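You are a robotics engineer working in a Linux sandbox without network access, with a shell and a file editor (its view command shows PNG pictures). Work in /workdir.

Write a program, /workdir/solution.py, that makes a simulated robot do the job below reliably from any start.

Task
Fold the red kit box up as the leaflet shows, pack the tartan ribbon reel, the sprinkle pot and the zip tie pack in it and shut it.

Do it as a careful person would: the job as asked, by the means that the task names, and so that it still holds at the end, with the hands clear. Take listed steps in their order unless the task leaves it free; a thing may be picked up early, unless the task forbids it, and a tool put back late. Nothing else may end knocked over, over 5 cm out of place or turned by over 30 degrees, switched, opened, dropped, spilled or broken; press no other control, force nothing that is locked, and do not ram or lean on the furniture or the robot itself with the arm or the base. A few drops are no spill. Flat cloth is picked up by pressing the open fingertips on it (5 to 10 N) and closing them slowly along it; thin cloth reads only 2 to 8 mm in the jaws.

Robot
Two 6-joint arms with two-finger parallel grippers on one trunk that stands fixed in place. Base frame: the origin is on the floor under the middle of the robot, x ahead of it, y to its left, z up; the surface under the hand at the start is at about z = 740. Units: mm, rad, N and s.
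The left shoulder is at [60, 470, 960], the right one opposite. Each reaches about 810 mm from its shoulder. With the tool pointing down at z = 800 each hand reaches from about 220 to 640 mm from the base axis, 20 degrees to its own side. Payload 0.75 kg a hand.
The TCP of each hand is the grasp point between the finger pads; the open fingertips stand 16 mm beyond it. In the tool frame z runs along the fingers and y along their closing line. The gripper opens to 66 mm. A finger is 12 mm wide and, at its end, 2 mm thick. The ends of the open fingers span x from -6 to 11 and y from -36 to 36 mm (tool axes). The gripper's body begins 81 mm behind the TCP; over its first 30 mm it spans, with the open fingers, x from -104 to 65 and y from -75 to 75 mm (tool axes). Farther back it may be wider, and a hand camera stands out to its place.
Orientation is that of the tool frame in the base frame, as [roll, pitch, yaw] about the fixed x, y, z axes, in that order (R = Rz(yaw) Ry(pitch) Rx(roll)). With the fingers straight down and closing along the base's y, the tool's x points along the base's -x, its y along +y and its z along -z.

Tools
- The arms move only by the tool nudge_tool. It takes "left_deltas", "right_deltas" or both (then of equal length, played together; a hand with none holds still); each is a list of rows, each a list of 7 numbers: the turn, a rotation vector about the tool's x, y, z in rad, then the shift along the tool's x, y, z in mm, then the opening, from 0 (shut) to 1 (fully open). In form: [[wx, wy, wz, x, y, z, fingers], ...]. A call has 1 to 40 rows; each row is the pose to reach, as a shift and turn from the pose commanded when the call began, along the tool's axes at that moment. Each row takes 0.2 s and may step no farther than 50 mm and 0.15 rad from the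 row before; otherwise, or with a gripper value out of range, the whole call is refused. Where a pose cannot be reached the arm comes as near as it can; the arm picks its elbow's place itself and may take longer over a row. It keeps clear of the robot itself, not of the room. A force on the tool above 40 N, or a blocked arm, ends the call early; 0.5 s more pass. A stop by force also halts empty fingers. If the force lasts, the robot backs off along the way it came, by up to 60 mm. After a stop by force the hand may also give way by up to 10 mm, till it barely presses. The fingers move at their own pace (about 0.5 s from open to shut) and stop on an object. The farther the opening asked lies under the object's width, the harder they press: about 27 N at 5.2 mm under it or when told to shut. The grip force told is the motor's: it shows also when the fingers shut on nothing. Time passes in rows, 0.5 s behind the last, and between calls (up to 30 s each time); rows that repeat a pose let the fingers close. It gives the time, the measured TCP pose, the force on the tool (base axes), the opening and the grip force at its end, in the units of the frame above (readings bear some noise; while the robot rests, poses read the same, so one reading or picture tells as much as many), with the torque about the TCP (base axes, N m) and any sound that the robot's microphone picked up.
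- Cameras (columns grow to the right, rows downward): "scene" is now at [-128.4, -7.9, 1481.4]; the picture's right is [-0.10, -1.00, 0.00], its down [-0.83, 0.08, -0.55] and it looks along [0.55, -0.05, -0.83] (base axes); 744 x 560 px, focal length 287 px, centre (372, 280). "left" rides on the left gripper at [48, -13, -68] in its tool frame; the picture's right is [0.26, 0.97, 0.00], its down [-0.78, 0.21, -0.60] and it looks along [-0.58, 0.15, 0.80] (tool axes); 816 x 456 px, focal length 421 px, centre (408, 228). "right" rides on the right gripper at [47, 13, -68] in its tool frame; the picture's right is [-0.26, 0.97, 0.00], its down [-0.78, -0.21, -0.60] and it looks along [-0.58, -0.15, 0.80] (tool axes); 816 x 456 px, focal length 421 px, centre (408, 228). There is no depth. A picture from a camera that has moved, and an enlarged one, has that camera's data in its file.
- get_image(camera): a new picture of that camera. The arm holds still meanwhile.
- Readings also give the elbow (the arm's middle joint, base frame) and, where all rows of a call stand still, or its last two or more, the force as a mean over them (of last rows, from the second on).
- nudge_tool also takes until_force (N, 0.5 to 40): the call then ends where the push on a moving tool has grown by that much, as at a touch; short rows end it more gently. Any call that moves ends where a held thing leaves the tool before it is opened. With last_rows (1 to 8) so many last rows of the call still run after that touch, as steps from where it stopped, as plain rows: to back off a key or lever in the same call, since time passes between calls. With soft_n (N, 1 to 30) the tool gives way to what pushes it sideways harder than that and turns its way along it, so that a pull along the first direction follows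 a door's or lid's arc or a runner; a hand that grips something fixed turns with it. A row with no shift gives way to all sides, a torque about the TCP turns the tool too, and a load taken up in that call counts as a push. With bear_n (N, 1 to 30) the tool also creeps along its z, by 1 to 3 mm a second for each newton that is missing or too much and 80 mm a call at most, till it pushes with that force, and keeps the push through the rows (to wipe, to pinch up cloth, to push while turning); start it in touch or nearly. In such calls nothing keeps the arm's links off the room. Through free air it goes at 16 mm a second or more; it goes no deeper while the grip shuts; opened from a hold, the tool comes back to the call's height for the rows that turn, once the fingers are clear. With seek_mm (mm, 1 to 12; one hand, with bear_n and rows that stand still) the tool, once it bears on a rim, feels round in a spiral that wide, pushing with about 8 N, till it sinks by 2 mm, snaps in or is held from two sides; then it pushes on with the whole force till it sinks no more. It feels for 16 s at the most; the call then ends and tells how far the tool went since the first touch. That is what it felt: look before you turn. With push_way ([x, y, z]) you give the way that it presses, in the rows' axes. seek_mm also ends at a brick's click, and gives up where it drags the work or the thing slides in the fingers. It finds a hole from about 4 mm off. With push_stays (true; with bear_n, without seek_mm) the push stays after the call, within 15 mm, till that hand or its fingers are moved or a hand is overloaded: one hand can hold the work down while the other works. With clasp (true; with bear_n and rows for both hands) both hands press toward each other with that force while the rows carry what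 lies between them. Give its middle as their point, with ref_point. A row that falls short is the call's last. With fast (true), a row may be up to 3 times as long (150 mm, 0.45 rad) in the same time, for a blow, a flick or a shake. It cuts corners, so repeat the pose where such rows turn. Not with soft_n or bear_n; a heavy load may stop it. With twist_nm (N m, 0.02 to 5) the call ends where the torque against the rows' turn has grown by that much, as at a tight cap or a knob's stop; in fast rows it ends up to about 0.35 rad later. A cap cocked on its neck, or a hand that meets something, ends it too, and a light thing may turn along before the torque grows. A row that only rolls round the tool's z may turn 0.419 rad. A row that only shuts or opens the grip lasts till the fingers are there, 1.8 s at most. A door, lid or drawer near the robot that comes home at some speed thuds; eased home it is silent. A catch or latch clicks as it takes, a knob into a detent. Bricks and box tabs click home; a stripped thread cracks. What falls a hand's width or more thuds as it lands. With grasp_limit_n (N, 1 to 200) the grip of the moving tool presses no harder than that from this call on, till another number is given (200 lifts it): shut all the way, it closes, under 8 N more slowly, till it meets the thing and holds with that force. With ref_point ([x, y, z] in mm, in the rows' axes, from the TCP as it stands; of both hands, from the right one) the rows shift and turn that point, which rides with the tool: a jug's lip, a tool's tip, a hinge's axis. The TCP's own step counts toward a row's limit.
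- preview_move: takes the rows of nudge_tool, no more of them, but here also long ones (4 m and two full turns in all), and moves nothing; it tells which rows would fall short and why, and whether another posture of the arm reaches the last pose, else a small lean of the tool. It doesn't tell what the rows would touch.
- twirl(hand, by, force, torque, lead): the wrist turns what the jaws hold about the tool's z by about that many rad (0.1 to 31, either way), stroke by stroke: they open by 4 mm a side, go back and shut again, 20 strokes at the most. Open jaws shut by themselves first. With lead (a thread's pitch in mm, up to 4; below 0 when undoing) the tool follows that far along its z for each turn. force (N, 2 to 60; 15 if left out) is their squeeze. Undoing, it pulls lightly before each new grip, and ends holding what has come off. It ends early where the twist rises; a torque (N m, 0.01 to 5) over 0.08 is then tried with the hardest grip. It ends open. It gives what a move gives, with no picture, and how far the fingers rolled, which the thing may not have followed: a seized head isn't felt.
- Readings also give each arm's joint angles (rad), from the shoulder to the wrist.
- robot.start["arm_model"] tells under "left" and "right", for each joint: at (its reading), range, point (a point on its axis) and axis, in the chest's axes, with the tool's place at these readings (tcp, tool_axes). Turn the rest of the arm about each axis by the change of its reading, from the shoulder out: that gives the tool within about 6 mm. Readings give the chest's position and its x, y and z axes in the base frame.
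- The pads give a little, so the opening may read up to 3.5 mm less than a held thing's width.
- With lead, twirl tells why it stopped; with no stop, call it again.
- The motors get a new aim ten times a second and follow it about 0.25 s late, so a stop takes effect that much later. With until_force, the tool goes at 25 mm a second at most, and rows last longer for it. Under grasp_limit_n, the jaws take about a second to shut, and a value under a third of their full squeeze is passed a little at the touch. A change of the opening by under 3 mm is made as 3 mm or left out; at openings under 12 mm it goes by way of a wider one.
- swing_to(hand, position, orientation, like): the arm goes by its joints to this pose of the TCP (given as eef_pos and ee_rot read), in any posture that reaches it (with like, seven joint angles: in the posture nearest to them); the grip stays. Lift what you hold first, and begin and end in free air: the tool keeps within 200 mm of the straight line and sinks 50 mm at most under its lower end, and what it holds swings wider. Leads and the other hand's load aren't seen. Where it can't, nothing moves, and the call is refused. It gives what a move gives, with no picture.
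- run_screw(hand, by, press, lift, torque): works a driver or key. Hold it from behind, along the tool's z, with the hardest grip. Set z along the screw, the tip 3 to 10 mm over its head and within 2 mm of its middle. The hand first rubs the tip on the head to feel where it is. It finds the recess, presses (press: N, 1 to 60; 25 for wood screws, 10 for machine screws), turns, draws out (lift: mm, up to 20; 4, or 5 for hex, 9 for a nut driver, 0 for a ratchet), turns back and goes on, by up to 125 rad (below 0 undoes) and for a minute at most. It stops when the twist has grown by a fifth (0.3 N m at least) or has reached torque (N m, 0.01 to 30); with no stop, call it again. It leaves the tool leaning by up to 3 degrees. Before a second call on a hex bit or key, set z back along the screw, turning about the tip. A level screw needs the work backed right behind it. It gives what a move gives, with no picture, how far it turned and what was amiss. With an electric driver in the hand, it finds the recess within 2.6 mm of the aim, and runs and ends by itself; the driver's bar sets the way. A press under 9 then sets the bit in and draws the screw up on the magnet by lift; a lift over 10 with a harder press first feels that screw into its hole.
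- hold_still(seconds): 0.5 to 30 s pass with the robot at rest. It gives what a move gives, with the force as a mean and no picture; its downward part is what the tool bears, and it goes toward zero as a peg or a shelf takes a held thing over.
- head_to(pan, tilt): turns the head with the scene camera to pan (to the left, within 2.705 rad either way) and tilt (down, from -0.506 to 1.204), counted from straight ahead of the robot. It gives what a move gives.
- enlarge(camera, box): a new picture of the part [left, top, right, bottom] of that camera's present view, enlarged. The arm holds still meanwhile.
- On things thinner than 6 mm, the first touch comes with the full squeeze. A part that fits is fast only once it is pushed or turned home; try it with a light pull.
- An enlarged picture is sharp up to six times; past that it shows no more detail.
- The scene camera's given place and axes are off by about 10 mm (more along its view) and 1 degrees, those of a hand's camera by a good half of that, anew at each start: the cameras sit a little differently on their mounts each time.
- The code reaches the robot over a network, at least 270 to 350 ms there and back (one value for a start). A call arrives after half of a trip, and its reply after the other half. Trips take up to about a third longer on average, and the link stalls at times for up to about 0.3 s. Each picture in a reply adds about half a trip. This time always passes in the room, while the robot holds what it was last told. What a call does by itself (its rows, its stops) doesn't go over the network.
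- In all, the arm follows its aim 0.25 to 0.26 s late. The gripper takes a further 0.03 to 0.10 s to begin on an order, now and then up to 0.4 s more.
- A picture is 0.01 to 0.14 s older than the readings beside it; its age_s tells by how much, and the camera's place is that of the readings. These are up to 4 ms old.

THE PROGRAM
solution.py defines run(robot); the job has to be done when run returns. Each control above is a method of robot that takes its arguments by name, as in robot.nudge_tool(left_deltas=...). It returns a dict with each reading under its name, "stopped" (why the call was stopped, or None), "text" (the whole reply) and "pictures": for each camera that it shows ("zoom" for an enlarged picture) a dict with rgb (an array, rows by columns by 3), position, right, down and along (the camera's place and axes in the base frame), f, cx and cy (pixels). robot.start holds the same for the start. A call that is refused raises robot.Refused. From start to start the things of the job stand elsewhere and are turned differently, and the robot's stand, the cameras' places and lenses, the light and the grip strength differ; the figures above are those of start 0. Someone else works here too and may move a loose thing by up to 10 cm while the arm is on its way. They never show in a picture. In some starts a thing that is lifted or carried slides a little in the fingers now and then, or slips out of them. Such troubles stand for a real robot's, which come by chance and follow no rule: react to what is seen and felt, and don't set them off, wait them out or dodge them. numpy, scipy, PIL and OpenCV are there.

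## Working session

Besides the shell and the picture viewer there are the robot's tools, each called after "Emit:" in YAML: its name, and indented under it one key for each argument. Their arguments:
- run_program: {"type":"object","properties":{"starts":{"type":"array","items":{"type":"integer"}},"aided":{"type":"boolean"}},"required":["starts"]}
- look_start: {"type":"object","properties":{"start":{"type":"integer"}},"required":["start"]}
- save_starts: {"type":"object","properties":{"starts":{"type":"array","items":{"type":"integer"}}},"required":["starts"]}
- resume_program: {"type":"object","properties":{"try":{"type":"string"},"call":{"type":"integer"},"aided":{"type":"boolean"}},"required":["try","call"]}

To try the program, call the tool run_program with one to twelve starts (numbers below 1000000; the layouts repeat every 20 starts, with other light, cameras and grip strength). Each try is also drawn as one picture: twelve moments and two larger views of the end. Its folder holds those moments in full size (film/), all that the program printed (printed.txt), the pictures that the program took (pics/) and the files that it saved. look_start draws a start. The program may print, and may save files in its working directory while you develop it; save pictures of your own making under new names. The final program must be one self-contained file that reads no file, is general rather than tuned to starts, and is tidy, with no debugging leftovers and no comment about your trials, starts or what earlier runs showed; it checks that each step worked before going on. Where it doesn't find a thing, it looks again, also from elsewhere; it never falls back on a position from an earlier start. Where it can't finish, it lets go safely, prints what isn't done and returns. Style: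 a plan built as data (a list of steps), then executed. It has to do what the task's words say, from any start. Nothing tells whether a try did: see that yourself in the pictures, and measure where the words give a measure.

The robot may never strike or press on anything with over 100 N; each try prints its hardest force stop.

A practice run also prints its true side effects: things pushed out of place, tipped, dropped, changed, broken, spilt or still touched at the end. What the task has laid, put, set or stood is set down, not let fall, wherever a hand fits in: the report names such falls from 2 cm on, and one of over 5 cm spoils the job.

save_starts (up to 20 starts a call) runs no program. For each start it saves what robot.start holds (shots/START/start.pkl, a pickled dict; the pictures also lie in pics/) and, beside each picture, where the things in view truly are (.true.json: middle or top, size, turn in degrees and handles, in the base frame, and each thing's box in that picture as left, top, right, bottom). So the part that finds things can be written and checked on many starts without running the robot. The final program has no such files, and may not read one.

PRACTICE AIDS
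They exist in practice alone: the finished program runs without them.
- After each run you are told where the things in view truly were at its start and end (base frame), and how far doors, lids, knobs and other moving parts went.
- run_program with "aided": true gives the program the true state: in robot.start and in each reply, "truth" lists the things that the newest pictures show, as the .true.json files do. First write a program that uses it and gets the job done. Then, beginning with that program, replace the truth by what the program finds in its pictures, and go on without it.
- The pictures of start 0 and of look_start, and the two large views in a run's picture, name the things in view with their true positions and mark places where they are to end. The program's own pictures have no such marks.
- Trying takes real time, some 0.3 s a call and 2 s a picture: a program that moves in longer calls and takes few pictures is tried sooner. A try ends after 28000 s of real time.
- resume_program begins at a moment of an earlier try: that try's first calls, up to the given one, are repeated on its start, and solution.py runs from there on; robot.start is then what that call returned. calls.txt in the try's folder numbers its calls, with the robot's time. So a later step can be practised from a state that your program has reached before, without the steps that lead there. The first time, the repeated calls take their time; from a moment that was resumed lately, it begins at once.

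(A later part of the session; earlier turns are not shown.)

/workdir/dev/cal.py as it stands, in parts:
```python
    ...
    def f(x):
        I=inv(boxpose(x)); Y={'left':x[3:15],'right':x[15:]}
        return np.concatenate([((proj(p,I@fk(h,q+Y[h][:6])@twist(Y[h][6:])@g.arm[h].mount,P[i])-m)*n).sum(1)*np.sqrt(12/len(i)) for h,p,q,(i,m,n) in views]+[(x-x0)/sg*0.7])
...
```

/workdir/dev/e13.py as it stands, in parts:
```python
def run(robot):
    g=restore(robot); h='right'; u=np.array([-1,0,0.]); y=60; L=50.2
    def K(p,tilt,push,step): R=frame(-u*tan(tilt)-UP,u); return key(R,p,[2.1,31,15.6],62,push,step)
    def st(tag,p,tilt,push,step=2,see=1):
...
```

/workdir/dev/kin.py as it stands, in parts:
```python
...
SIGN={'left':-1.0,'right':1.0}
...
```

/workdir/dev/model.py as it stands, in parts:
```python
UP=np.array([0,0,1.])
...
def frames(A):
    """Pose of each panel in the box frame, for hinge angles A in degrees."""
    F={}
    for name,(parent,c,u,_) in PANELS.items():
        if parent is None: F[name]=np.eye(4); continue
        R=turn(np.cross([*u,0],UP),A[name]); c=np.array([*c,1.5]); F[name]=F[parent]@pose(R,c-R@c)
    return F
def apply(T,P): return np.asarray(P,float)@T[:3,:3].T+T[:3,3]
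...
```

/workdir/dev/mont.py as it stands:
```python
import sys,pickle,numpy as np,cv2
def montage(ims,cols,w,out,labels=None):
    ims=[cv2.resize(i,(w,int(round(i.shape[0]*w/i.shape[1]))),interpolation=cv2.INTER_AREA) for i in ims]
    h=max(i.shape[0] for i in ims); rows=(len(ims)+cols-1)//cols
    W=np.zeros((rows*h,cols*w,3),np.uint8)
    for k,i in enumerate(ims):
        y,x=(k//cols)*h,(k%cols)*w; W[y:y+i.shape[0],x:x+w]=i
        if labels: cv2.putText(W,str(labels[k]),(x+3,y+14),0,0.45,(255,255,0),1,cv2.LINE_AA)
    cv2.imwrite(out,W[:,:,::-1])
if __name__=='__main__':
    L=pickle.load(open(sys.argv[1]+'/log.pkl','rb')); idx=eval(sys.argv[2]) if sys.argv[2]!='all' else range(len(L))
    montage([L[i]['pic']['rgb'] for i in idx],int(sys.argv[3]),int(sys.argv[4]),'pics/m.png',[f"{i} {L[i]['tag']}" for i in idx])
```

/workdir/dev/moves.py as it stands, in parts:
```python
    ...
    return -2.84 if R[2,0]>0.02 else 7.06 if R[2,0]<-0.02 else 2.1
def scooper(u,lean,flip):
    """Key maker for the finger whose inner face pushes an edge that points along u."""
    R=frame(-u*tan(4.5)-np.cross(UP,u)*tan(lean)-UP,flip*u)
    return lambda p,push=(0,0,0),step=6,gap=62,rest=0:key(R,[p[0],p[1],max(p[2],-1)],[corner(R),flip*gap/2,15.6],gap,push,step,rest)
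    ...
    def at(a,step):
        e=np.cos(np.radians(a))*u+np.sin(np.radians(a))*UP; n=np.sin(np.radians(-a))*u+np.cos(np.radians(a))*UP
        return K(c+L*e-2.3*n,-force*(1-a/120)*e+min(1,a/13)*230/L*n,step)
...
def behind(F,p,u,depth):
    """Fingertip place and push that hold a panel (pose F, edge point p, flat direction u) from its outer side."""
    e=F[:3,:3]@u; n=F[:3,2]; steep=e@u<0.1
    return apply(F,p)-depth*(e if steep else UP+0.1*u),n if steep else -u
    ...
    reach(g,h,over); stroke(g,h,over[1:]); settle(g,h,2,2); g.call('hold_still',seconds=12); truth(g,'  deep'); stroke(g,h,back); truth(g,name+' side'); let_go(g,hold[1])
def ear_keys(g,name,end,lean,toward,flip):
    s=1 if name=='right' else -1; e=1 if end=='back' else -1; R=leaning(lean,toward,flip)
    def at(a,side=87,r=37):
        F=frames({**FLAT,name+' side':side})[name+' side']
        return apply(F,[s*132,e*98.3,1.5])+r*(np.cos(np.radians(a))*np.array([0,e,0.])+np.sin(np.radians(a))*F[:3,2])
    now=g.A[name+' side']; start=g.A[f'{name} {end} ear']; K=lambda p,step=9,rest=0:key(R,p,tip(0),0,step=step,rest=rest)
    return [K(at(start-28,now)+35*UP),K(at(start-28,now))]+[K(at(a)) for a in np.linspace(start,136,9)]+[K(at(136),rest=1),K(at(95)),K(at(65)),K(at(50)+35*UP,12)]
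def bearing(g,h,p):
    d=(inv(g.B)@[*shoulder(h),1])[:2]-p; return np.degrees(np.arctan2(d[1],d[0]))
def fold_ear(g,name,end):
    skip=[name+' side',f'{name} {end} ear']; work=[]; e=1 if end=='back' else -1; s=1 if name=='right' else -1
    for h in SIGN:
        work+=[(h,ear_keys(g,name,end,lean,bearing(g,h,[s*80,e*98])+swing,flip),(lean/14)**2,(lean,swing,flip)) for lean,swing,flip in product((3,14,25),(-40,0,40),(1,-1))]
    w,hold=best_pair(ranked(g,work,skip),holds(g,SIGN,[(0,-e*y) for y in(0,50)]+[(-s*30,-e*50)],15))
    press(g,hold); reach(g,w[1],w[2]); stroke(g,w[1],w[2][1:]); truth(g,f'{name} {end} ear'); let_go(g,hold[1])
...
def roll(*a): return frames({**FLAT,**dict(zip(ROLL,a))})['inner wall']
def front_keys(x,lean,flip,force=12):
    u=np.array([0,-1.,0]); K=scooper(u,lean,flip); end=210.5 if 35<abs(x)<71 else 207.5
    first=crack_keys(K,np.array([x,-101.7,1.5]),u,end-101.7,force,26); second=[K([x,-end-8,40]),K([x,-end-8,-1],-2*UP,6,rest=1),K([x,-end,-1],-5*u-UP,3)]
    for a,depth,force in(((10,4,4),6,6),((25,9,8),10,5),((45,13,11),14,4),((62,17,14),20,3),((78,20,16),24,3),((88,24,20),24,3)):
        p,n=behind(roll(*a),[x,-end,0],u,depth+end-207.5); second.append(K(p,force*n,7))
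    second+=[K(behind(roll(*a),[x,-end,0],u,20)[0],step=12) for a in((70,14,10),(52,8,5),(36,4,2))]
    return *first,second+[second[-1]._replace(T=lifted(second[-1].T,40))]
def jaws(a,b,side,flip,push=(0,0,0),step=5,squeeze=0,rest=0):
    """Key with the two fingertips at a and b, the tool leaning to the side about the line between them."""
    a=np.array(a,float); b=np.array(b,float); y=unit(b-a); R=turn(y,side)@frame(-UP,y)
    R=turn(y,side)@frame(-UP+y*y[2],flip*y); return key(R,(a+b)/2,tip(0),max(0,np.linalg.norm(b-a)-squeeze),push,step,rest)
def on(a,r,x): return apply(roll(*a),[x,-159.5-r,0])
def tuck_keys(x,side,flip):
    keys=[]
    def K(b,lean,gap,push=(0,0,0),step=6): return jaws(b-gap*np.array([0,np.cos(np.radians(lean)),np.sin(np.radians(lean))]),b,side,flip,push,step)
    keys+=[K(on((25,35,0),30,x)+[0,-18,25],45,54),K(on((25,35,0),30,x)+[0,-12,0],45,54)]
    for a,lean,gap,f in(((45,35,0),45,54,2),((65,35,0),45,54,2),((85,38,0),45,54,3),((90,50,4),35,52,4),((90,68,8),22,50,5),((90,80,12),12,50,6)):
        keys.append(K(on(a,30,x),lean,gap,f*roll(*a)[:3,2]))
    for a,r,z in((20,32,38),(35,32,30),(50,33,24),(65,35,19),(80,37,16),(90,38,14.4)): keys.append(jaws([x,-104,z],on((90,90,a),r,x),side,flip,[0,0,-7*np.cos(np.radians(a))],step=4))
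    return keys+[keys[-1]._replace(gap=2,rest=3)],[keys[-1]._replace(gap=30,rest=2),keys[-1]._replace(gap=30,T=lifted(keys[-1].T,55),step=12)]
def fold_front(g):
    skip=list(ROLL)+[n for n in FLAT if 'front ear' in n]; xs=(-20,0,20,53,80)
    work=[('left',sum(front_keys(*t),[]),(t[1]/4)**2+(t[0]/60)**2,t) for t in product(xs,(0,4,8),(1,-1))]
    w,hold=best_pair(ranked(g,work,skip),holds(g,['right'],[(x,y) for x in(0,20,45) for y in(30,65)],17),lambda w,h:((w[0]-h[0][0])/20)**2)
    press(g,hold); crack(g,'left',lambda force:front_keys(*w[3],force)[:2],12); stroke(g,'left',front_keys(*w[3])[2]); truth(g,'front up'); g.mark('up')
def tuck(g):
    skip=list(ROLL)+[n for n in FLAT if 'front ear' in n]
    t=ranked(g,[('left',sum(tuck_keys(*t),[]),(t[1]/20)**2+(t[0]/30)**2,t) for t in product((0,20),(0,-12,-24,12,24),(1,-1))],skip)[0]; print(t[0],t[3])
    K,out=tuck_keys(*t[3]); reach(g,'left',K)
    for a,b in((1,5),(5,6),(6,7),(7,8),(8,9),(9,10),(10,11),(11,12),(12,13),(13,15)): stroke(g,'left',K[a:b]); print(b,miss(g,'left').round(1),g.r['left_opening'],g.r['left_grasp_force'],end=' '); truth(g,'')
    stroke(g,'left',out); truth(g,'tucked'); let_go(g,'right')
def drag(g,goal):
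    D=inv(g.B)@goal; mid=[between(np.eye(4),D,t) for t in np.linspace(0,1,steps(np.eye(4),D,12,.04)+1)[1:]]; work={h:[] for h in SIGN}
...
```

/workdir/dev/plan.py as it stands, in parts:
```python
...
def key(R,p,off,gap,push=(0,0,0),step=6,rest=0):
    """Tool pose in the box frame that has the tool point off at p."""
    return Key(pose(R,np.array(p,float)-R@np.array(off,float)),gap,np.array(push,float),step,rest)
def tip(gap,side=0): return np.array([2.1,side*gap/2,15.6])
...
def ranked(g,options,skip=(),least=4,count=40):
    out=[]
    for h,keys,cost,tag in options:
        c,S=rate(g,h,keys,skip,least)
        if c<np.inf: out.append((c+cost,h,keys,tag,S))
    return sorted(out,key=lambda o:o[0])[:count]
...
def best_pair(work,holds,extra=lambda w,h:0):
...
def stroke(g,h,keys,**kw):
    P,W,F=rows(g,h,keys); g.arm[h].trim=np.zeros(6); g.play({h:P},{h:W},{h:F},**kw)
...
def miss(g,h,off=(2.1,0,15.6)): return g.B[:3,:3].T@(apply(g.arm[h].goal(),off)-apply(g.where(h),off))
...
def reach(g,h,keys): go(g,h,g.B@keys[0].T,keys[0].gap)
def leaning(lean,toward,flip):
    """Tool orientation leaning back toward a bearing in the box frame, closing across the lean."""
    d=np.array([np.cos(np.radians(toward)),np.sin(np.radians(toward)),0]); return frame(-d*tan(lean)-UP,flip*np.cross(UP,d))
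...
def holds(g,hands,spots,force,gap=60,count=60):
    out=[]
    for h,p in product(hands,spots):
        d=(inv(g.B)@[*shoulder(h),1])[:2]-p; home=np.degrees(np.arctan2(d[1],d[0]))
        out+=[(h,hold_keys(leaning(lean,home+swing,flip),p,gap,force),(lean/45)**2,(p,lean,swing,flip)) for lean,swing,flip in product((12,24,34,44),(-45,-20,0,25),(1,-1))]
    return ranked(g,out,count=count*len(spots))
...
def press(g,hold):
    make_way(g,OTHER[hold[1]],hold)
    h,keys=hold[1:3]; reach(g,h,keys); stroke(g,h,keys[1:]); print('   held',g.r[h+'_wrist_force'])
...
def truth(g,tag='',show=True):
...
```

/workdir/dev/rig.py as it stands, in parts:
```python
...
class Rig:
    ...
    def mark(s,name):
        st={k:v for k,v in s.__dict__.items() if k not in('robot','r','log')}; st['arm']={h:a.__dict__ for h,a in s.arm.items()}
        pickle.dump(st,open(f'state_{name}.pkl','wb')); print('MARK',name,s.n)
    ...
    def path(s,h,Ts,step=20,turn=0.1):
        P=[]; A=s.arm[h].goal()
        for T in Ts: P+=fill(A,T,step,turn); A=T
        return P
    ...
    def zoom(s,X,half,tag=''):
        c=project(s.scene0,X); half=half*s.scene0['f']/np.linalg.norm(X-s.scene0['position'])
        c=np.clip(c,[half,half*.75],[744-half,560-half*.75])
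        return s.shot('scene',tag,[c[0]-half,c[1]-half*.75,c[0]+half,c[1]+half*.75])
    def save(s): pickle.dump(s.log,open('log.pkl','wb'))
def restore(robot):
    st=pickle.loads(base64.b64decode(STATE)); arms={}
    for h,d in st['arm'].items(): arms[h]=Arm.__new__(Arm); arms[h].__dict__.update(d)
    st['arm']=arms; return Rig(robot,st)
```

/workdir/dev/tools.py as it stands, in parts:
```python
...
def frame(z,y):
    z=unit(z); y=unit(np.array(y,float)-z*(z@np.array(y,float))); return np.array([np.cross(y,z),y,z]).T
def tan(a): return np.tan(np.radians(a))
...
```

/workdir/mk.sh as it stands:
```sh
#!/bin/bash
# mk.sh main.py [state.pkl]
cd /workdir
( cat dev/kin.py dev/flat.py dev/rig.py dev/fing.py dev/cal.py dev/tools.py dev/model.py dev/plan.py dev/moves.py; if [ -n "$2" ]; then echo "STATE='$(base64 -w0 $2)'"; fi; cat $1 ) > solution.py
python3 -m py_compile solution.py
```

Emit:
resume_program:
  try: "041_start14"
  call: 114
  aided: true

```text
start 14: the program ran to its end; ended at 399 s after 18 calls; force stops 0; side effects: kit box left back ear is still touched; picture: runs/042_start14/film.png
truly, at the start (base frame, mm): red kit box middle [374.0, -83.0, 741.0], turned -180.0 degrees; tartan ribbon reel middle [309.0, 228.0, 756.0], turned -92.0 degrees; red kit box inside top [374.0, -85.0, 743.0], turned -180.0 degrees; sprinkle pot middle [394.0, 225.0, 757.0], turned -92.0 degrees; zip tie pack middle [479.0, 222.0, 754.0], turned -92.0 degrees; towel middle [480.0, 433.0, 761.0], its own corners [[614.0, 447.0, 742.0], [541.0, 495.0, 741.0], [345.0, 369.0, 763.0], [471.0, 448.0, 783.0]], 21% lying open; trims tray middle [399.0, 225.0, 746.0], turned -92.0 degrees; red kit box front wall middle [373.0, 44.0, 741.0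], turned to -0.0 degrees (shut 90.0, open 0.0); red kit box right side middle [252.0, -84.0, 741.0], turned to 0.0 degrees (shut 90.0, open 0.0); red kit box wall top middle [373.0, 73.0, 741.0], turned to -0.0 degrees (shut 90.0, open 0.0); red kit box right front ear middle [251.0, 44.0, 741.0], turned to -0.0 degrees (shut 90.0, open 0.0); red kit box left side middle [496.0, -83.0, 741.0], turned to 0.0 degrees (shut 90.0, open 0.0); red kit box inner wall middle [373.0, 101.0, 741.0], turned to 0.0 degrees (shut 90.0, open 0.0); red kit box back wall middle [375.0, -211.0, 741.0], turned to -0.0 degrees (shut 90.0, open 0.0); red kit box left front ear middle [495.0, 45.0, 741.0], turned to -0.0 degrees (shut 90.0, open 0.0); red kit box right back ear middle [253.0, -211.0, 741.0], turned to 0.0 degrees (shut 90.0, open 0.0)
truly, at the end (base frame, mm): red kit box middle [344.0, -77.0, 742.0], turned 178.0 degrees; tartan ribbon reel middle [309.0, 228.0, 756.0], turned -92.0 degrees; red kit box inside top [344.0, -79.0, 743.0], turned 178.0 degrees; sprinkle pot middle [394.0, 225.0, 757.0], turned -92.0 degrees; zip tie pack middle [479.0, 222.0, 754.0], turned -92.0 degrees; red kit box left back ear middle [438.0, -207.0, 767.0], turned to 0.2 degrees (shut 90.0, open 0.0); red kit box wall top middle [348.0, 79.0, 742.0], turned to -0.0 degrees (shut 90.0, open 0.0); red kit box inner wall middle [349.0, 107.0, 742.0], turned to 0.0 degrees (shut 90.0, open 0.0); red kit box left front ear middle [450.0, 47.0, 767.0], turned to -8.0 degrees (shut 90.0, open 0.0); red kit box front wall middle [347.0, 50.0, 742.0], turned to 0.0 degrees (shut 90.0, open 0.0); red kit box back wall middle [340.0, -204.0, 742.0], turned to 0.0 degrees (shut 90.0, open 0.0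); red kit box left lid wing middle [448.0, -333.0, 742.0], turned to 0.1 degrees (shut 90.0, open 0.0); red kit box left side middle [442.0, -80.0, 767.0], turned to 85.5 degrees (shut 90.0, open 0.0); trims tray middle [399.0, 225.0, 746.0], turned -92.0 degrees; red kit box lid middle [336.0, -326.0, 742.0], turned to -0.0 degrees (shut 90.0, open 0.0); red kit box right front ear middle [236.0, 49.0, 768.0], turned to -31.6 degrees (shut 90.0, open 0.0)
truly, parts that move: red kit box front wall turns from 90 (shut) to 0 (open) degrees: -0 at the start, -0 to 0.1 on the way, 0 at the end; red kit box right side turns from 90 (shut) to 0 (open) degrees: 0 at the start, 0 to 154.7 on the way, 92 at the end; red kit box wall top turns from 90 (shut) to 0 (open) degrees: -0 at the start, -0.1 to -0 on the way, -0 at the end; red kit box right front ear turns from 90 (shut) to 0 (open) degrees: -0 at the start, -58.7 to -0 on the way, -31.6 at the end; red kit box left side turns from 90 (shut) to 0 (open) degrees: 0 at the start, 0 to 143.6 on the way, 85.5 at the end; red kit box inner wall turns from 90 (shut) to 0 (open) degrees: 0 at the start, 0 to 0.1 on the way, 0 at the end; red kit box back wall turns from 90 (shut) to 0 (open) degrees: -0 at the start, -0 to -0 on the way, 0 at the end; red kit box left front ear turns from 90 (shut) to 0 (open) degrees: -0 at the start, -8 to -0 on the way, -8 at the end
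-20 [-0.1  2.4 -1.6]  [388. -93.] 180.9 rs?92 rfe=-32 rbe?-32 ls=85 lfe=-8 lbe=-8
-8 [ 1.3  1.2 -2.6]  [387. -93.] 180.6 rs?92 rfe=-32 rbe?-32 ls=85 lfe=-8 lbe=-3
5 [ 1.8  0.8 -3.1]  [381. -92.] 179.9 rs?92 rfe=-32 rbe?-32 ls=85 lfe=-8
20 [ 1.5 -0.3 -3.5]  [368. -88.] 178.7 rs?92 rfe=-32 rbe?-32 ls=85 lfe=-8
40 [ 2.4 -0.8 -2.5]  [344. -77.] 178.3 rs?92 rfe=-32 rbe?-32 ls=86 lfe=-8
```

```bash
cd /workdir && cat > dev/e14.py <<'EOF'
def run(robot):
    g=restore(robot); name,end='left','back'; s=-1; e=1; skip=[name+' side',f'{name} {end} ear']
    try:
        hold=holds(g,['left'],[(20,-60)],7)[0]; press(g,hold)
        R=leaning(3,bearing(g,'right',[s*80,e*98])+40,1)
        F=frames(g.A)[name+' side']; at=lambda a,r=37:apply(F,[s*132,e*98.3,1.5])+r*(np.cos(np.radians(a))*np.array([0,e,0.])+np.sin(np.radians(a))*F[:3,2])
        K=lambda p:key(R,p,tip(0),0,step=4)
        reach(g,'right',[K(at(-40)+35*UP)]); stroke(g,'right',[K(at(-40))])
        for a in(-8,0,8,20):
            stroke(g,'right',[K(at(a))]); print(a,miss(g,'right').round(1),end=' '); truth(g,''); g.zoom((g.B@[-96,140,10,1])[:3],65,'close'); print([t['now'] for t in g.log[-1]['truth'] if 'left back ear' in t['name']])
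    except Stuck as e: print('STUCK',e)
    finally: g.save()
EOF
./mk.sh dev/e14.py runs/041_start14/state_sides.pkl
```

```text
(no output)
```

Emit:
resume_program:
  try: "041_start14"
  call: 114
  aided: true

```text
start 14: the program ran to its end; ended at 399 s after 17 calls; force stops 0; side effects: kit box is still touched; kit box left back ear is still touched; picture: runs/043_start14/film.png
truly, at the start (base frame, mm): red kit box middle [374.0, -83.0, 741.0], turned -180.0 degrees; tartan ribbon reel middle [309.0, 228.0, 756.0], turned -92.0 degrees; red kit box inside top [374.0, -85.0, 743.0], turned -180.0 degrees; sprinkle pot middle [394.0, 225.0, 757.0], turned -92.0 degrees; zip tie pack middle [479.0, 222.0, 754.0], turned -92.0 degrees; towel middle [480.0, 433.0, 761.0], its own corners [[614.0, 447.0, 742.0], [541.0, 495.0, 741.0], [345.0, 369.0, 763.0], [471.0, 448.0, 783.0]], 21% lying open; trims tray middle [399.0, 225.0, 746.0], turned -92.0 degrees; red kit box front wall middle [373.0, 44.0, 741.0], turned to -0.0 degrees (shut 90.0, open 0.0); red kit box right side middle [252.0, -84.0, 741.0], turned to 0.0 degrees (shut 90.0, open 0.0); red kit box wall top middle [373.0, 73.0, 741.0], turned to -0.0 degrees (shut 90.0, open 0.0); red kit box right front ear middle [251.0, 44.0, 741.0], turned to -0.0 degrees (shut 90.0, open 0.0); red kit box left side middle [496.0, -83.0, 741.0], turned to 0.0 degrees (shut 90.0, open 0.0); red kit box inner wall middle [373.0, 101.0, 741.0], turned to 0.0 degrees (shut 90.0, open 0.0); red kit box back wall middle [375.0, -211.0, 741.0], turned to -0.0 degrees (shut 90.0, open 0.0); red kit box left front ear middle [495.0, 45.0, 741.0], turned to -0.0 degrees (shut 90.0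, open 0.0); red kit box right back ear middle [253.0, -211.0, 741.0], turned to 0.0 degrees (shut 90.0, open 0.0)
truly, at the end (base frame, mm): red kit box middle [388.0, -94.0, 741.0], turned -179.0 degrees; tartan ribbon reel middle [309.0, 228.0, 756.0], turned -92.0 degrees; red kit box inside top [388.0, -96.0, 743.0], turned -179.0 degrees; sprinkle pot middle [394.0, 225.0, 757.0], turned -92.0 degrees; zip tie pack middle [479.0, 222.0, 754.0], turned -92.0 degrees; red kit box left back ear middle [478.0, -218.0, 767.0], turned to 15.0 degrees (shut 90.0, open 0.0); red kit box front wall middle [386.0, 33.0, 742.0], turned to 0.0 degrees (shut 90.0, open 0.0); red kit box wall top middle [386.0, 62.0, 742.0], turned to -0.0 degrees (shut 90.0, open 0.0); red kit box right side middle [292.0, -95.0, 767.0], turned to 92.0 degrees (shut 90.0, open 0.0); red kit box back wall middle [390.0, -221.0, 741.0], turned to 0.0 degrees (shut 90.0, open 0.0); red kit box right front ear middle [275.0, 27.0, 768.0], turned to -31.6 degrees (shut 90.0, open 0.0); red kit box inner wall middle [385.0, 91.0, 742.0], turned to 0.0 degrees (shut 90.0, open 0.0); red kit box left lid wing middle [504.0, -345.0, 742.0], turned to 0.1 degrees (shut 90.0, open 0.0); red kit box left side middle [483.0, -92.0, 767.0], turned to 93.1 degrees (shut 90.0, open 0.0); red kit box lid middle [392.0, -343.0, 741.0], turned to -0.0 degrees (shut 90.0, open 0.0); red kit box right back ear middle [280.0, -218.0, 767.0], turned to -31.5 degrees (shut 90.0, open 0.0)
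truly, parts that move: red kit box front wall turns from 90 (shut) to 0 (open) degrees: -0 at the start, -0 to -0 on the way, 0 at the end; red kit box right side turns from 90 (shut) to 0 (open) degrees: 0 at the start, 0 to 92 on the way, 92 at the end; red kit box wall top turns from 90 (shut) to 0 (open) degrees: -0 at the start, -0 to -0 on the way, -0 at the end; red kit box right front ear turns from 90 (shut) to 0 (open) degrees: -0 at the start, -31.6 to -0 on the way, -31.6 at the end; red kit box left side turns from 90 (shut) to 0 (open) degrees: 0 at the start, 0 to 93.1 on the way, 93.1 at the end; red kit box inner wall turns from 90 (shut) to 0 (open) degrees: 0 at the start, 0 to 0 on the way, 0 at the end; red kit box back wall turns from 90 (shut) to 0 (open) degrees: -0 at the start, -0 to -0 on the way, 0 at the end; red kit box left front ear turns from 90 (shut) to 0 (open) degrees: -0 at the start, -8 to -0 on the way, -8 at the end
   held [-1.1, 2.2, 8.9]
-8 [ 1.5  0.9 -2.5]  [388. -94.] 181.0 rs=92 rfe=-32 rbe?-32 ls=85 lfe=-8
[-0.0]
0 [ 1.2  0.8 -2.8]  [388. -94.] 181.0 rs=92 rfe=-32 rbe?-32 ls=86 lfe=-8 lbe=5
[5.5]
8 [ 0.8  0.1 -2.9]  [388. -94.] 181.0 rs=92 rfe=-32 rbe?-32 ls=89 lfe=-8 lbe=10
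[9.6]
20 [ 1.5 -1.  -1.6]  [388. -94.] 181.0 rs=92 rfe=-32 rbe?-32 ls=93 lfe=-8 lbe=15
[14.9]
```

```bash
cd /workdir && python3 dev/mont.py runs/043_start14 "[1,3,5,7]" 2 700
```

```text
(no output)
```

View /workdir/pics/m.png

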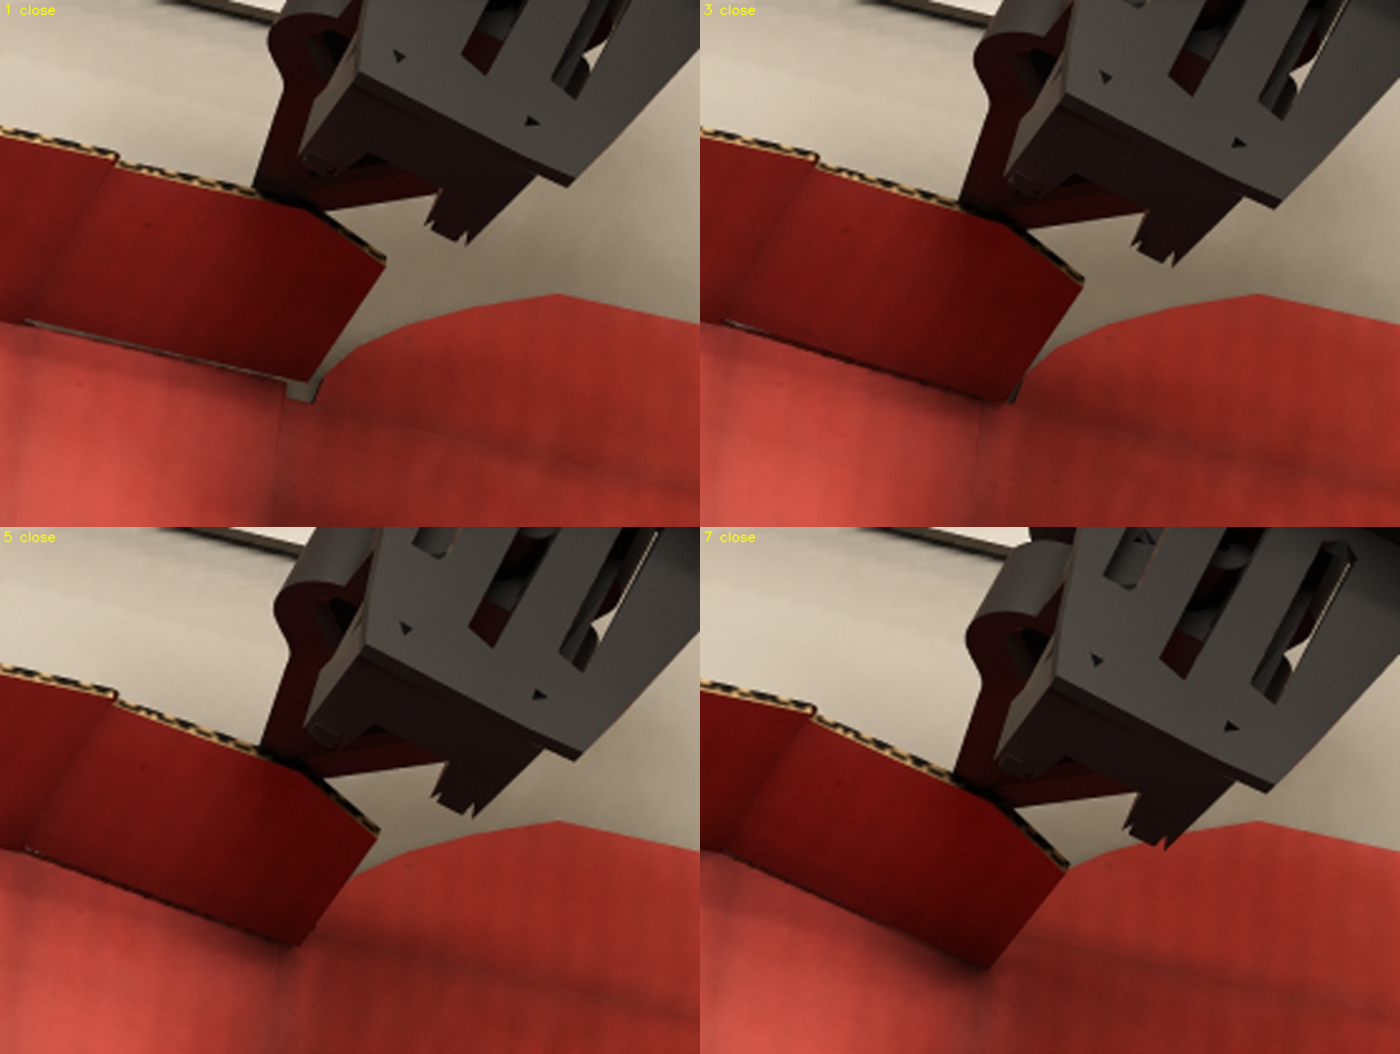

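```bash
cd /workdir
sed -i "s/\[(-s\*30,-e\*50)\],15))/[(-s*30,-e*50)],7))/" dev/moves.py
cat > dev/e14.py <<'EOF'
def run(robot):
    g=restore(robot)
    try:
        for n,e in product(('left','right'),('front','back')): fold_ear(g,n,e)
        g.mark('ears'); fold_front(g); tuck(g); g.mark('front')
    except Stuck as e: print('STUCK',e)
    finally: g.save()
EOF
./mk.sh dev/e14.py runs/041_start14/state_sides.pkl
```

```text
(no output)
```

Emit:
resume_program:
  try: "041_start14"
  call: 114
  aided: true

```text
start 14: the program ran to its end; ended at 454 s after 19 calls; force stops 1, the hardest at 40 N; side effects: kit box right front ear is still touched; picture: runs/044_start14/film.png
truly, at the start (base frame, mm): red kit box middle [374.0, -83.0, 741.0], turned -180.0 degrees; tartan ribbon reel middle [309.0, 228.0, 756.0], turned -92.0 degrees; red kit box inside top [374.0, -85.0, 743.0], turned -180.0 degrees; sprinkle pot middle [394.0, 225.0, 757.0], turned -92.0 degrees; zip tie pack middle [479.0, 222.0, 754.0], turned -92.0 degrees; towel middle [480.0, 433.0, 761.0], its own corners [[614.0, 447.0, 742.0], [541.0, 495.0, 741.0], [345.0, 369.0, 763.0], [471.0, 448.0, 783.0]], 21% lying open; trims tray middle [399.0, 225.0, 746.0], turned -92.0 degrees; red kit box front wall middle [373.0, 44.0, 741.0], turned to -0.0 degrees (shut 90.0, open 0.0); red kit box right side middle [252.0, -84.0, 741.0], turned to 0.0 degrees (shut 90.0, open 0.0); red kit box wall top middle [373.0, 73.0, 741.0], turned to -0.0 degrees (shut 90.0, open 0.0); red kit box right front ear middle [251.0, 44.0, 741.0], turned to -0.0 degrees (shut 90.0, open 0.0); red kit box left side middle [496.0, -83.0, 741.0], turned to 0.0 degrees (shut 90.0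, open 0.0); red kit box inner wall middle [373.0, 101.0, 741.0], turned to 0.0 degrees (shut 90.0, open 0.0); red kit box back wall middle [375.0, -211.0, 741.0], turned to -0.0 degrees (shut 90.0, open 0.0); red kit box left front ear middle [495.0, 45.0, 741.0], turned to -0.0 degrees (shut 90.0, open 0.0); red kit box right back ear middle [253.0, -211.0, 741.0], turned to 0.0 degrees (shut 90.0, open 0.0)
truly, at the end (base frame, mm): red kit box middle [410.0, -111.0, 742.0], turned 172.0 degrees; tartan ribbon reel middle [309.0, 228.0, 756.0], turned -92.0 degrees; red kit box inside top [410.0, -112.0, 743.0], turned 172.0 degrees; sprinkle pot middle [394.0, 225.0, 757.0], turned -92.0 degrees; zip tie pack middle [479.0, 222.0, 754.0], turned -92.0 degrees; red kit box right front ear middle [338.0, 28.0, 767.0], turned to 4.7 degrees (shut 90.0, open 0.0); red kit box back wall middle [392.0, -237.0, 742.0], turned to 0.1 degrees (shut 90.0, open 0.0); red kit box left side middle [508.0, -124.0, 767.0], turned to 85.4 degrees (shut 90.0, open 0.0); red kit box right side middle [318.0, -98.0, 767.0], turned to 97.9 degrees (shut 90.0, open 0.0); red kit box left back ear middle [489.0, -250.0, 767.0], turned to 1.4 degrees (shut 90.0, open 0.0); red kit box front wall middle [428.0, 15.0, 742.0], turned to -0.2 degrees (shut 90.0, open 0.0); red kit box wall top middle [432.0, 44.0, 742.0], turned to 0.8 degrees (shut 90.0, open 0.0); red kit box inner wall middle [436.0, 72.0, 742.0], turned to 1.3 degrees (shut 90.0, open 0.0); red kit box right back ear middle [286.0, -217.0, 769.0], turned to -31.5 degrees (shut 90.0, open 0.0); red kit box left front ear middle [525.0, 2.0, 767.0], turned to -0.1 degrees (shut 90.0, open 0.0); red kit box lid middle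 [375.0, -357.0, 742.0], turned to -0.0 degrees (shut 90.0, open 0.0)
truly, parts that move: red kit box front wall turns from 90 (shut) to 0 (open) degrees: -0 at the start, -0.2 to 0.6 on the way, -0.2 at the end; red kit box right side turns from 90 (shut) to 0 (open) degrees: 0 at the start, 0 to 98 on the way, 97.9 at the end; red kit box wall top turns from 90 (shut) to 0 (open) degrees: -0 at the start, -0 to 0.8 on the way, 0.8 at the end; red kit box right front ear turns from 90 (shut) to 0 (open) degrees: -0 at the start, -31.6 to 4.7 on the way, 4.7 at the end; red kit box left side turns from 90 (shut) to 0 (open) degrees: 0 at the start, 0 to 85.5 on the way, 85.4 at the end; red kit box inner wall turns from 90 (shut) to 0 (open) degrees: 0 at the start, 0 to 1.3 on the way, 1.3 at the end; red kit box back wall turns from 90 (shut) to 0 (open) degrees: -0 at the start, -0 to 0.1 on the way, 0.1 at the end; red kit box left front ear turns from 90 (shut) to 0 (open) degrees: -0 at the start, -8 to 0.5 on the way, -0.1 at the end
  pair 3.3 l 3.3 (25,0,-1) r 0.1 ((0,50),12,25,1) gap 40
   held [2.6, 1.7, 16.2]
left front ear [388. -95.] 180.4 rs=92 rfe=-32 rbe=-32 ls=86 lbe=-8
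  pair 0.4 r 0.0 (3,40,1) l 0.3 ((0,-50),24,-20,1) gap 53
   held [-2.7, 3.8, 10.8]
left back ear [388. -96.] 180.0 rs=92 rfe=-32 rbe?-32 ls=86
  pair 0.2 l 0.2 (3,40,1) r 0.1 ((-30,50),12,25,1) gap 46
   held [2.9, 0.8, 16.3]
  # 133 ['stopped in row 21 (left hand): the force on the tool passed its limit at 40 N (the readings are from after the stop); the commanded pose is now the measured one']
STUCK halted
```

```bash
cd /workdir && cat runs/044_start14/calls.txt | tail -21 | cut -c1-200; ls runs/044_start14/film; python3 - <<'EOF'
import cv2,glob,sys
sys.path.insert(0,'dev'); from mont import montage
F=sorted(glob.glob('runs/044_start14/film/*.png')); F=F[-7:-1]
montage([cv2.imread(f)[:,:,::-1] for f in F],3,620,'pics/m.png',[f[-12:] for f in F])
EOF
```

```text
113 370.9 s nudge_tool
114 371.2 s enlarge
115 381.0 s nudge_tool
116 383.4 s nudge_tool
117 385.3 s nudge_tool
118 391.1 s nudge_tool
119 399.0 s nudge_tool
120 399.3 s enlarge
121 401.3 s nudge_tool
122 408.0 s nudge_tool
123 414.3 s nudge_tool
124 416.1 s nudge_tool
125 421.2 s nudge_tool
126 429.1 s nudge_tool
127 429.4 s enlarge
128 431.5 s nudge_tool
129 437.5 s nudge_tool
130 439.8 s nudge_tool
131 441.6 s nudge_tool
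132 448.5 s nudge_tool
133 453.6 s nudge_tool
00_371s.png
01_371s.png
02_391s.png
03_391s.png
04_391s.png
05_414s.png
06_414s.png
07_437s.png
08_437s.png
09_437s.png
10_454s.png
11_454s.png
```

View /workdir/pics/m.png

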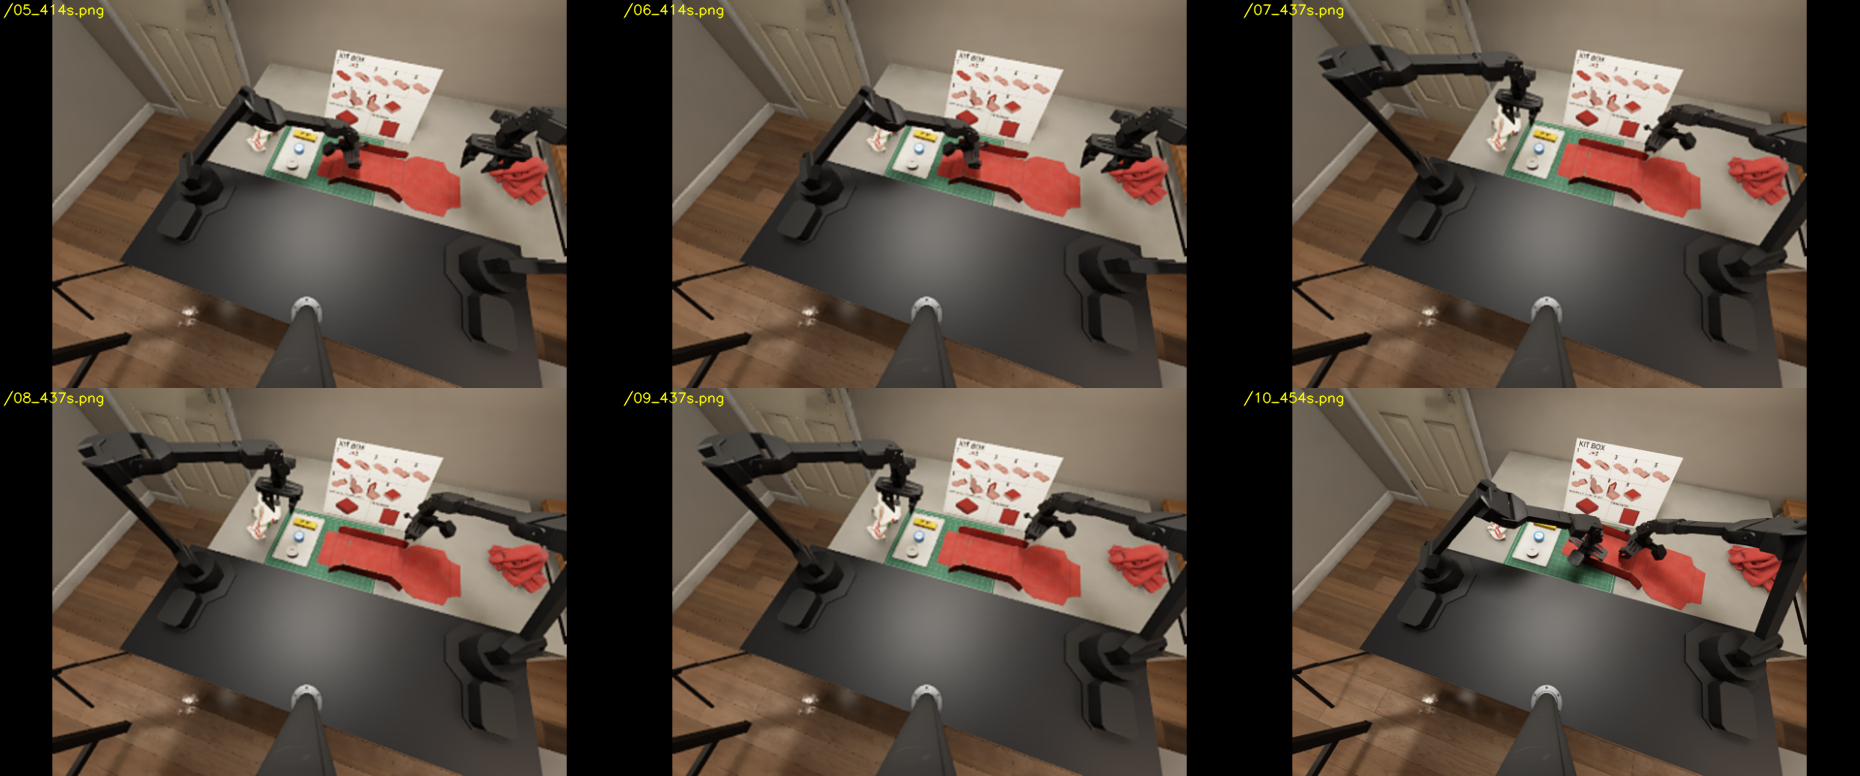

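```bash
cd /workdir
python3 - <<'EOF'
s=open('dev/moves.py').read()
s=s.replace('''def scooper(u,lean,flip):''','''def scooper(u,lean,flip,tilt=4.5):''').replace("frame(-u*tan(4.5)","frame(-u*tan(tilt)")
old=s[s.index('def ear_keys'):s.index('def bearing')]
new='''def ear_keys(g,name,end,first,last,lean,flip):
    s=1 if name=='right' else -1; e=1 if end=='back' else -1; start=g.A[f'{name} {end} ear']
    way=lambda a:np.array([-s*np.sin(np.radians(a)),e*np.cos(np.radians(a)),0])
    def K(a,z=0,step=8,rest=0):
        yaw=np.interp(a,(20,130),(first,last)); u=-way(yaw+90)
        return scooper(u,lean,flip,12)(np.array([s*96.4,e*98.3,z+np.interp(a,(45,110),(15,30))])+38*way(a)-1.5*way(a+90),step=step,rest=rest)
    return [K(start-22,52),K(start-22)]+[K(a) for a in np.linspace(start,138,9)]+[K(138,rest=6),K(100),K(65),K(55,45,12)]
'''
s=s.replace(old,new)
old=s[s.index("    for h in SIGN:\n        work+=[(h,ear_keys"):s.index("    w,hold=best_pair(ranked(g,work,skip),holds(g,SIGN,[(0,-e*y)")]
new='''    work=[(h,ear_keys(g,name,end,*t),(t[2]/14)**2+abs(t[0]-10)/20+abs(t[1]-70)/40,t) for h in SIGN for t in product((0,20),(20,45,70,95),(-16,0,16),(1,-1))]
'''
s=s.replace(old,new)
open('dev/moves.py','w').write(s)
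EOF
./mk.sh dev/e14.py runs/041_start14/state_sides.pkl
```

```text
(no output)
```

Emit:
resume_program:
  try: "041_start14"
  call: 114
  aided: true

```text
start 14: the program ran to its end; ended at 570 s after 57 calls; force stops 0; side effects: kit box is still touched; kit box roll is still touched; kit box inner is still touched; picture: runs/045_start14/film.png
truly, at the start (base frame, mm): red kit box middle [374.0, -83.0, 741.0], turned -180.0 degrees; tartan ribbon reel middle [309.0, 228.0, 756.0], turned -92.0 degrees; red kit box inside top [374.0, -85.0, 743.0], turned -180.0 degrees; sprinkle pot middle [394.0, 225.0, 757.0], turned -92.0 degrees; zip tie pack middle [479.0, 222.0, 754.0], turned -92.0 degrees; towel middle [480.0, 433.0, 761.0], its own corners [[614.0, 447.0, 742.0], [541.0, 495.0, 741.0], [345.0, 369.0, 763.0], [471.0, 448.0, 783.0]], 21% lying open; trims tray middle [399.0, 225.0, 746.0], turned -92.0 degrees; red kit box front wall middle [373.0, 44.0, 741.0], turned to -0.0 degrees (shut 90.0, open 0.0); red kit box right side middle [252.0, -84.0, 741.0], turned to 0.0 degrees (shut 90.0, open 0.0); red kit box wall top middle [373.0, 73.0, 741.0], turned to -0.0 degrees (shut 90.0, open 0.0); red kit box right front ear middle [251.0, 44.0, 741.0], turned to -0.0 degrees (shut 90.0, open 0.0); red kit box left side middle [496.0, -83.0, 741.0], turned to 0.0 degrees (shut 90.0, open 0.0); red kit box inner wall middle [373.0, 101.0, 741.0], turned to 0.0 degrees (shut 90.0, open 0.0); red kit box back wall middle [375.0, -211.0, 741.0], turned to -0.0 degrees (shut 90.0, open 0.0); red kit box left front ear middle [495.0, 45.0, 741.0], turned to -0.0 degrees (shut 90.0, open 0.0); red kit box right back ear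 middle [253.0, -211.0, 741.0], turned to 0.0 degrees (shut 90.0, open 0.0)
truly, at the end (base frame, mm): red kit box middle [389.0, -94.0, 741.0], turned -180.0 degrees; tartan ribbon reel middle [309.0, 228.0, 756.0], turned -92.0 degrees; red kit box inside top [389.0, -96.0, 743.0], turned -180.0 degrees; sprinkle pot middle [394.0, 225.0, 757.0], turned -92.0 degrees; zip tie pack middle [479.0, 222.0, 754.0], turned -92.0 degrees; red kit box inner wall middle [389.0, -13.0, 820.0], turned to -5.1 degrees (shut 90.0, open 0.0); red kit box wall top middle [389.0, 2.0, 795.0], turned to 32.0 degrees (shut 90.0, open 0.0); red kit box front wall middle [389.0, 6.0, 767.0], turned to 93.7 degrees (shut 90.0, open 0.0); red kit box back wall middle [390.0, -221.0, 741.0], turned to 0.0 degrees (shut 90.0, open 0.0); red kit box right back ear middle [315.0, -202.0, 772.0], turned to 71.2 degrees (shut 90.0, open 0.0); red kit box right front ear middle [315.0, -7.0, 772.0], turned to 111.4 degrees (shut 90.0, open 0.0); red kit box left back ear middle [466.0, -201.0, 773.0], turned to 72.5 degrees (shut 90.0, open 0.0); red kit box right side middle [288.0, -95.0, 767.0], turned to 79.4 degrees (shut 90.0, open 0.0); red kit box left side middle [492.0, -94.0, 766.0], turned to 75.6 degrees (shut 90.0, open 0.0); red kit box lid middle [390.0, -343.0, 742.0], turned to -0.0 degrees (shut 90.0, open 0.0); red kit box right lid wing middle [278.0, -347.0, 742.0], turned to 0.0 degrees (shut 90.0, open 0.0)
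truly, parts that move: red kit box front wall turns from 90 (shut) to 0 (open) degrees: -0 at the start, -0 to 93.8 on the way, 93.7 at the end; red kit box right side turns from 90 (shut) to 0 (open) degrees: 0 at the start, 0 to 92 on the way, 79.4 at the end; red kit box wall top turns from 90 (shut) to 0 (open) degrees: -0 at the start, -0.2 to 48.1 on the way, 32 at the end; red kit box right front ear turns from 90 (shut) to 0 (open) degrees: -0 at the start, -31.6 to 112.4 on the way, 111.4 at the end; red kit box left side turns from 90 (shut) to 0 (open) degrees: 0 at the start, 0 to 85.4 on the way, 75.6 at the end; red kit box inner wall turns from 90 (shut) to 0 (open) degrees: 0 at the start, -5.5 to 12.1 on the way, -5.1 at the end; red kit box back wall turns from 90 (shut) to 0 (open) degrees: -0 at the start, -0 to -0 on the way, 0 at the end; red kit box left front ear turns from 90 (shut) to 0 (open) degrees: -0 at the start, -8 to 104.8 on the way, 104.8 at the end
  pair 4.6 l 3.9 (20,70,16,1) r 0.6 ((30,50),24,-45,1) gap 36
   held [-1.6, -4.8, 9.9]
left front ear [388. -92.] 180.9 rs=92 rfe=-32 rbe=-32 ls=77 lfe=74 lbe=-8
  pair 1.2 r 0.5 (0,70,0,-1) l 0.7 ((30,-50),34,-45,-1) gap 40
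   held [-1.5, 3.4, 10.7]
left back ear [388. -92.] 180.9 rs=92 rfe=-32 rbe=-32 ls=75 lfe=74 lbe=72
  pair 2.9 l 0.5 (20,70,0,1) r 1.6 ((0,50),24,25,1) gap 25
   held [-5.5, -4.2, 12.3]
right front ear [388. -91.] 181.0 rs=83 rfe=74 rbe=-32 ls=75 lfe=74 lbe=72
  pair 3.5 r 0.7 (0,70,0,1) l 2.8 ((-30,-50),24,-45,1) gap 48
   held [0.4, -0.2, 8.9]
right back ear [389. -91.] 181.1 rs=79 rfe=74 rbe=71 ls=75 lfe=74 lbe=72
MARK ears 143
  pair 2.0 l 1.4 (20,0,-1) r 0.1 ((20,65),12,25,1) gap 26
   held [8.4, 5.9, 21.0]
   felt 0.0 [ -4.2 -10.5  -3.5] cracked [389. -92.] 180.7 rs=79 rfe=74 rbe=71 ls=75 lfe=74 lbe=72
   felt 3.4 [-1.  -5.4 -0.2] cracked [389. -94.] 180.4 rs=79 rfe=74 rbe=71 ls=75 lfe=74 lbe=72
front up [389. -94.] 180.4 fw=14 wt=31 rs=79 rfe=74 rbe=71 ls=75 lfe=74 lbe=72
MARK up 157
1.3612771597787954 (0, 0, -1)
5 [ 3.2  1.  -5.3] 53.8 0.0  [389. -94.] 180.2 fw=59 wt=44 rs=79 rfe=81 rbe=71 ls=75 lfe=79 lbe=72
6 [  2.5  -2.3 -10.7] 53.4 0.0  [389. -94.] 180.2 fw=72 wt=44 rs=79 rfe=85 rbe=71 ls=75 lfe=84 lbe=72
7 [  2.6  -1.5 -11.4] 50.2 0.0  [389. -94.] 180.2 fw=75 wt=44 rs=79 rfe=86 rbe=71 ls=75 lfe=85 lbe=72
8 [  2.6   1.  -11.4] 50.9 1.7  [389. -94.] 180.2 fw=71 wt=46 rs=79 rfe=85 rbe=71 ls=75 lfe=84 lbe=72
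9 [  2.8  -4.  -19.1] 39.8 0.0  [389. -94.] 180.3 fw=87 wt=48 rs=79 rfe=93 rbe=71 ls=76 lfe=96 lbe=72
10 [  2.6  -7.3 -27.5] 37.0 1.2  [389. -94.] 180.3 fw=90 wt=42 iw=-2 rs=80 rfe=96 rbe=71 ls=76 lfe=99 lbe=72
  # 171 ['stopped in row 2 (left hand): the held thing left the tool; the commanded pose is now the measured one']
STUCK halted
```

```bash
cd /workdir
python3 - <<'EOF'
s=open('dev/moves.py').read()
old=s[s.index("    def K(a,z=0,step=8,rest=0):"):s.index('def bearing')]
new='''    def K(a,z=0,step=7,rest=0):
        yaw=np.interp(a,(10,115),(first,last)); u=-way(yaw+90)
        return scooper(u,lean,flip,15)(np.array([s*96.4,e*98.3,z+12])+40*way(a)-1.5*way(a+90),step=step,gap=np.interp(a,(20,90),(56,36)),rest=rest)
    return [K(start-22,56),K(start-22)]+[K(a) for a in np.linspace(start,126,9)]+[K(126,rest=14),K(95),K(65),K(52),K(52,56,12)]
'''
s=s.replace(old,new)
s=s.replace("abs(t[0]-10)/20+abs(t[1]-70)/40,t) for h in SIGN for t in product((0,20),(20,45,70,95),(-16,0,16),(1,-1))]","abs(t[0]-10)/20+abs(t[1]-100)/12,t) for h in SIGN for t in product((0,20),(70,85,100),(-12,0,12),(1,-1))]")
old=s[s.index("def front_keys"):s.index('def jaws')]
new='''def front_keys(x,lean,flip):
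    u=np.array([0,-1.,0]); K=scooper(u,lean,flip); end=210.5 if 35<abs(x)<71 else 207.5
    keys=[K([x,-end-9,40]),K([x,-end-9,-1],-3*UP,6,rest=1),K([x,-end,-1],-8*u-2*UP,2)]
    for a,depth,force,step in(((3,1,1),1,9,2),((10,5,4),2,9,4),((22,14,8),4,7,6),((40,24,10),8,5,7),((56,30,10),12,4,7),((68,36,10),14,4,7)):
        p,n=behind(roll(*a),[x,-end,0],u,depth+end-207.5); keys.append(K(p,force*n+1.5*UP,step))
    back=[K(behind(roll(*a),[x,-end,0],u,14)[0],step=12) for a in((45,26,6),(26,20,2),(12,14,0))]
    return keys,back+[K([x,-end-12,50],step=12)]
'''
s=s.replace(old,new)
old=s[s.index("    keys+=[K(on((25,35,0),30,x)+[0,-18,25]"):s.index("        keys.append(K(on(a,30,x)")]
new='''    keys+=[K(np.array([x,-222,z]),45,0,step=9) for z in(50,10)]
    for a,lean,gap,f in(((3,30,0),45,0,1),((25,35,0),45,30,2),((45,38,0),45,54,2),((65,42,2),45,54,2),((85,46,4),45,54,3),((90,56,6),35,52,4),((90,70,9),22,50,5),((90,80,12),12,50,6)):
'''
s=s.replace(old,new)
old=s[s.index("    work=[('left',sum(front_keys"):s.index("def tuck(g)")]
new='''    work=[('left',sum(front_keys(*t),[]),(t[1]/4)**2+(t[0]/60)**2,t) for t in product(xs,(0,4,8),(1,-1))]
    w,hold=best_pair(ranked(g,work,skip),holds(g,['right'],[(x,y) for x in(0,20,45) for y in(30,65)],15),lambda w,h:((w[0]-h[0][0])/20)**2)
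    press(g,hold); truth(g,'held'); K,back=front_keys(*w[3])
    for attempt in range(3):
        reach(g,'left',K)
        for a,b in((1,2),(2,3),(3,5),(5,9)): stroke(g,'left',K[a:b]); print('  ',b,miss(g,'left').round(1),g.r['left_grasp_force'],end='')
        stroke(g,'left',back); print(); truth(g,'front up')
        if g.A['front wall']+g.A['wall top']>20: break
    g.mark('up')
'''
s=s.replace(old,new)
s=s.replace("((1,5),(5,6),(6,7),(7,8),(8,9),(9,10),(10,11),(11,12),(12,13),(13,15))","((1,7),(7,9),(9,10),(10,11),(11,12),(12,13),(13,14),(14,15),(15,17))")
open('dev/moves.py','w').write(s)
EOF
./mk.sh dev/e14.py runs/041_start14/state_sides.pkl
```

```text
(no output)
```

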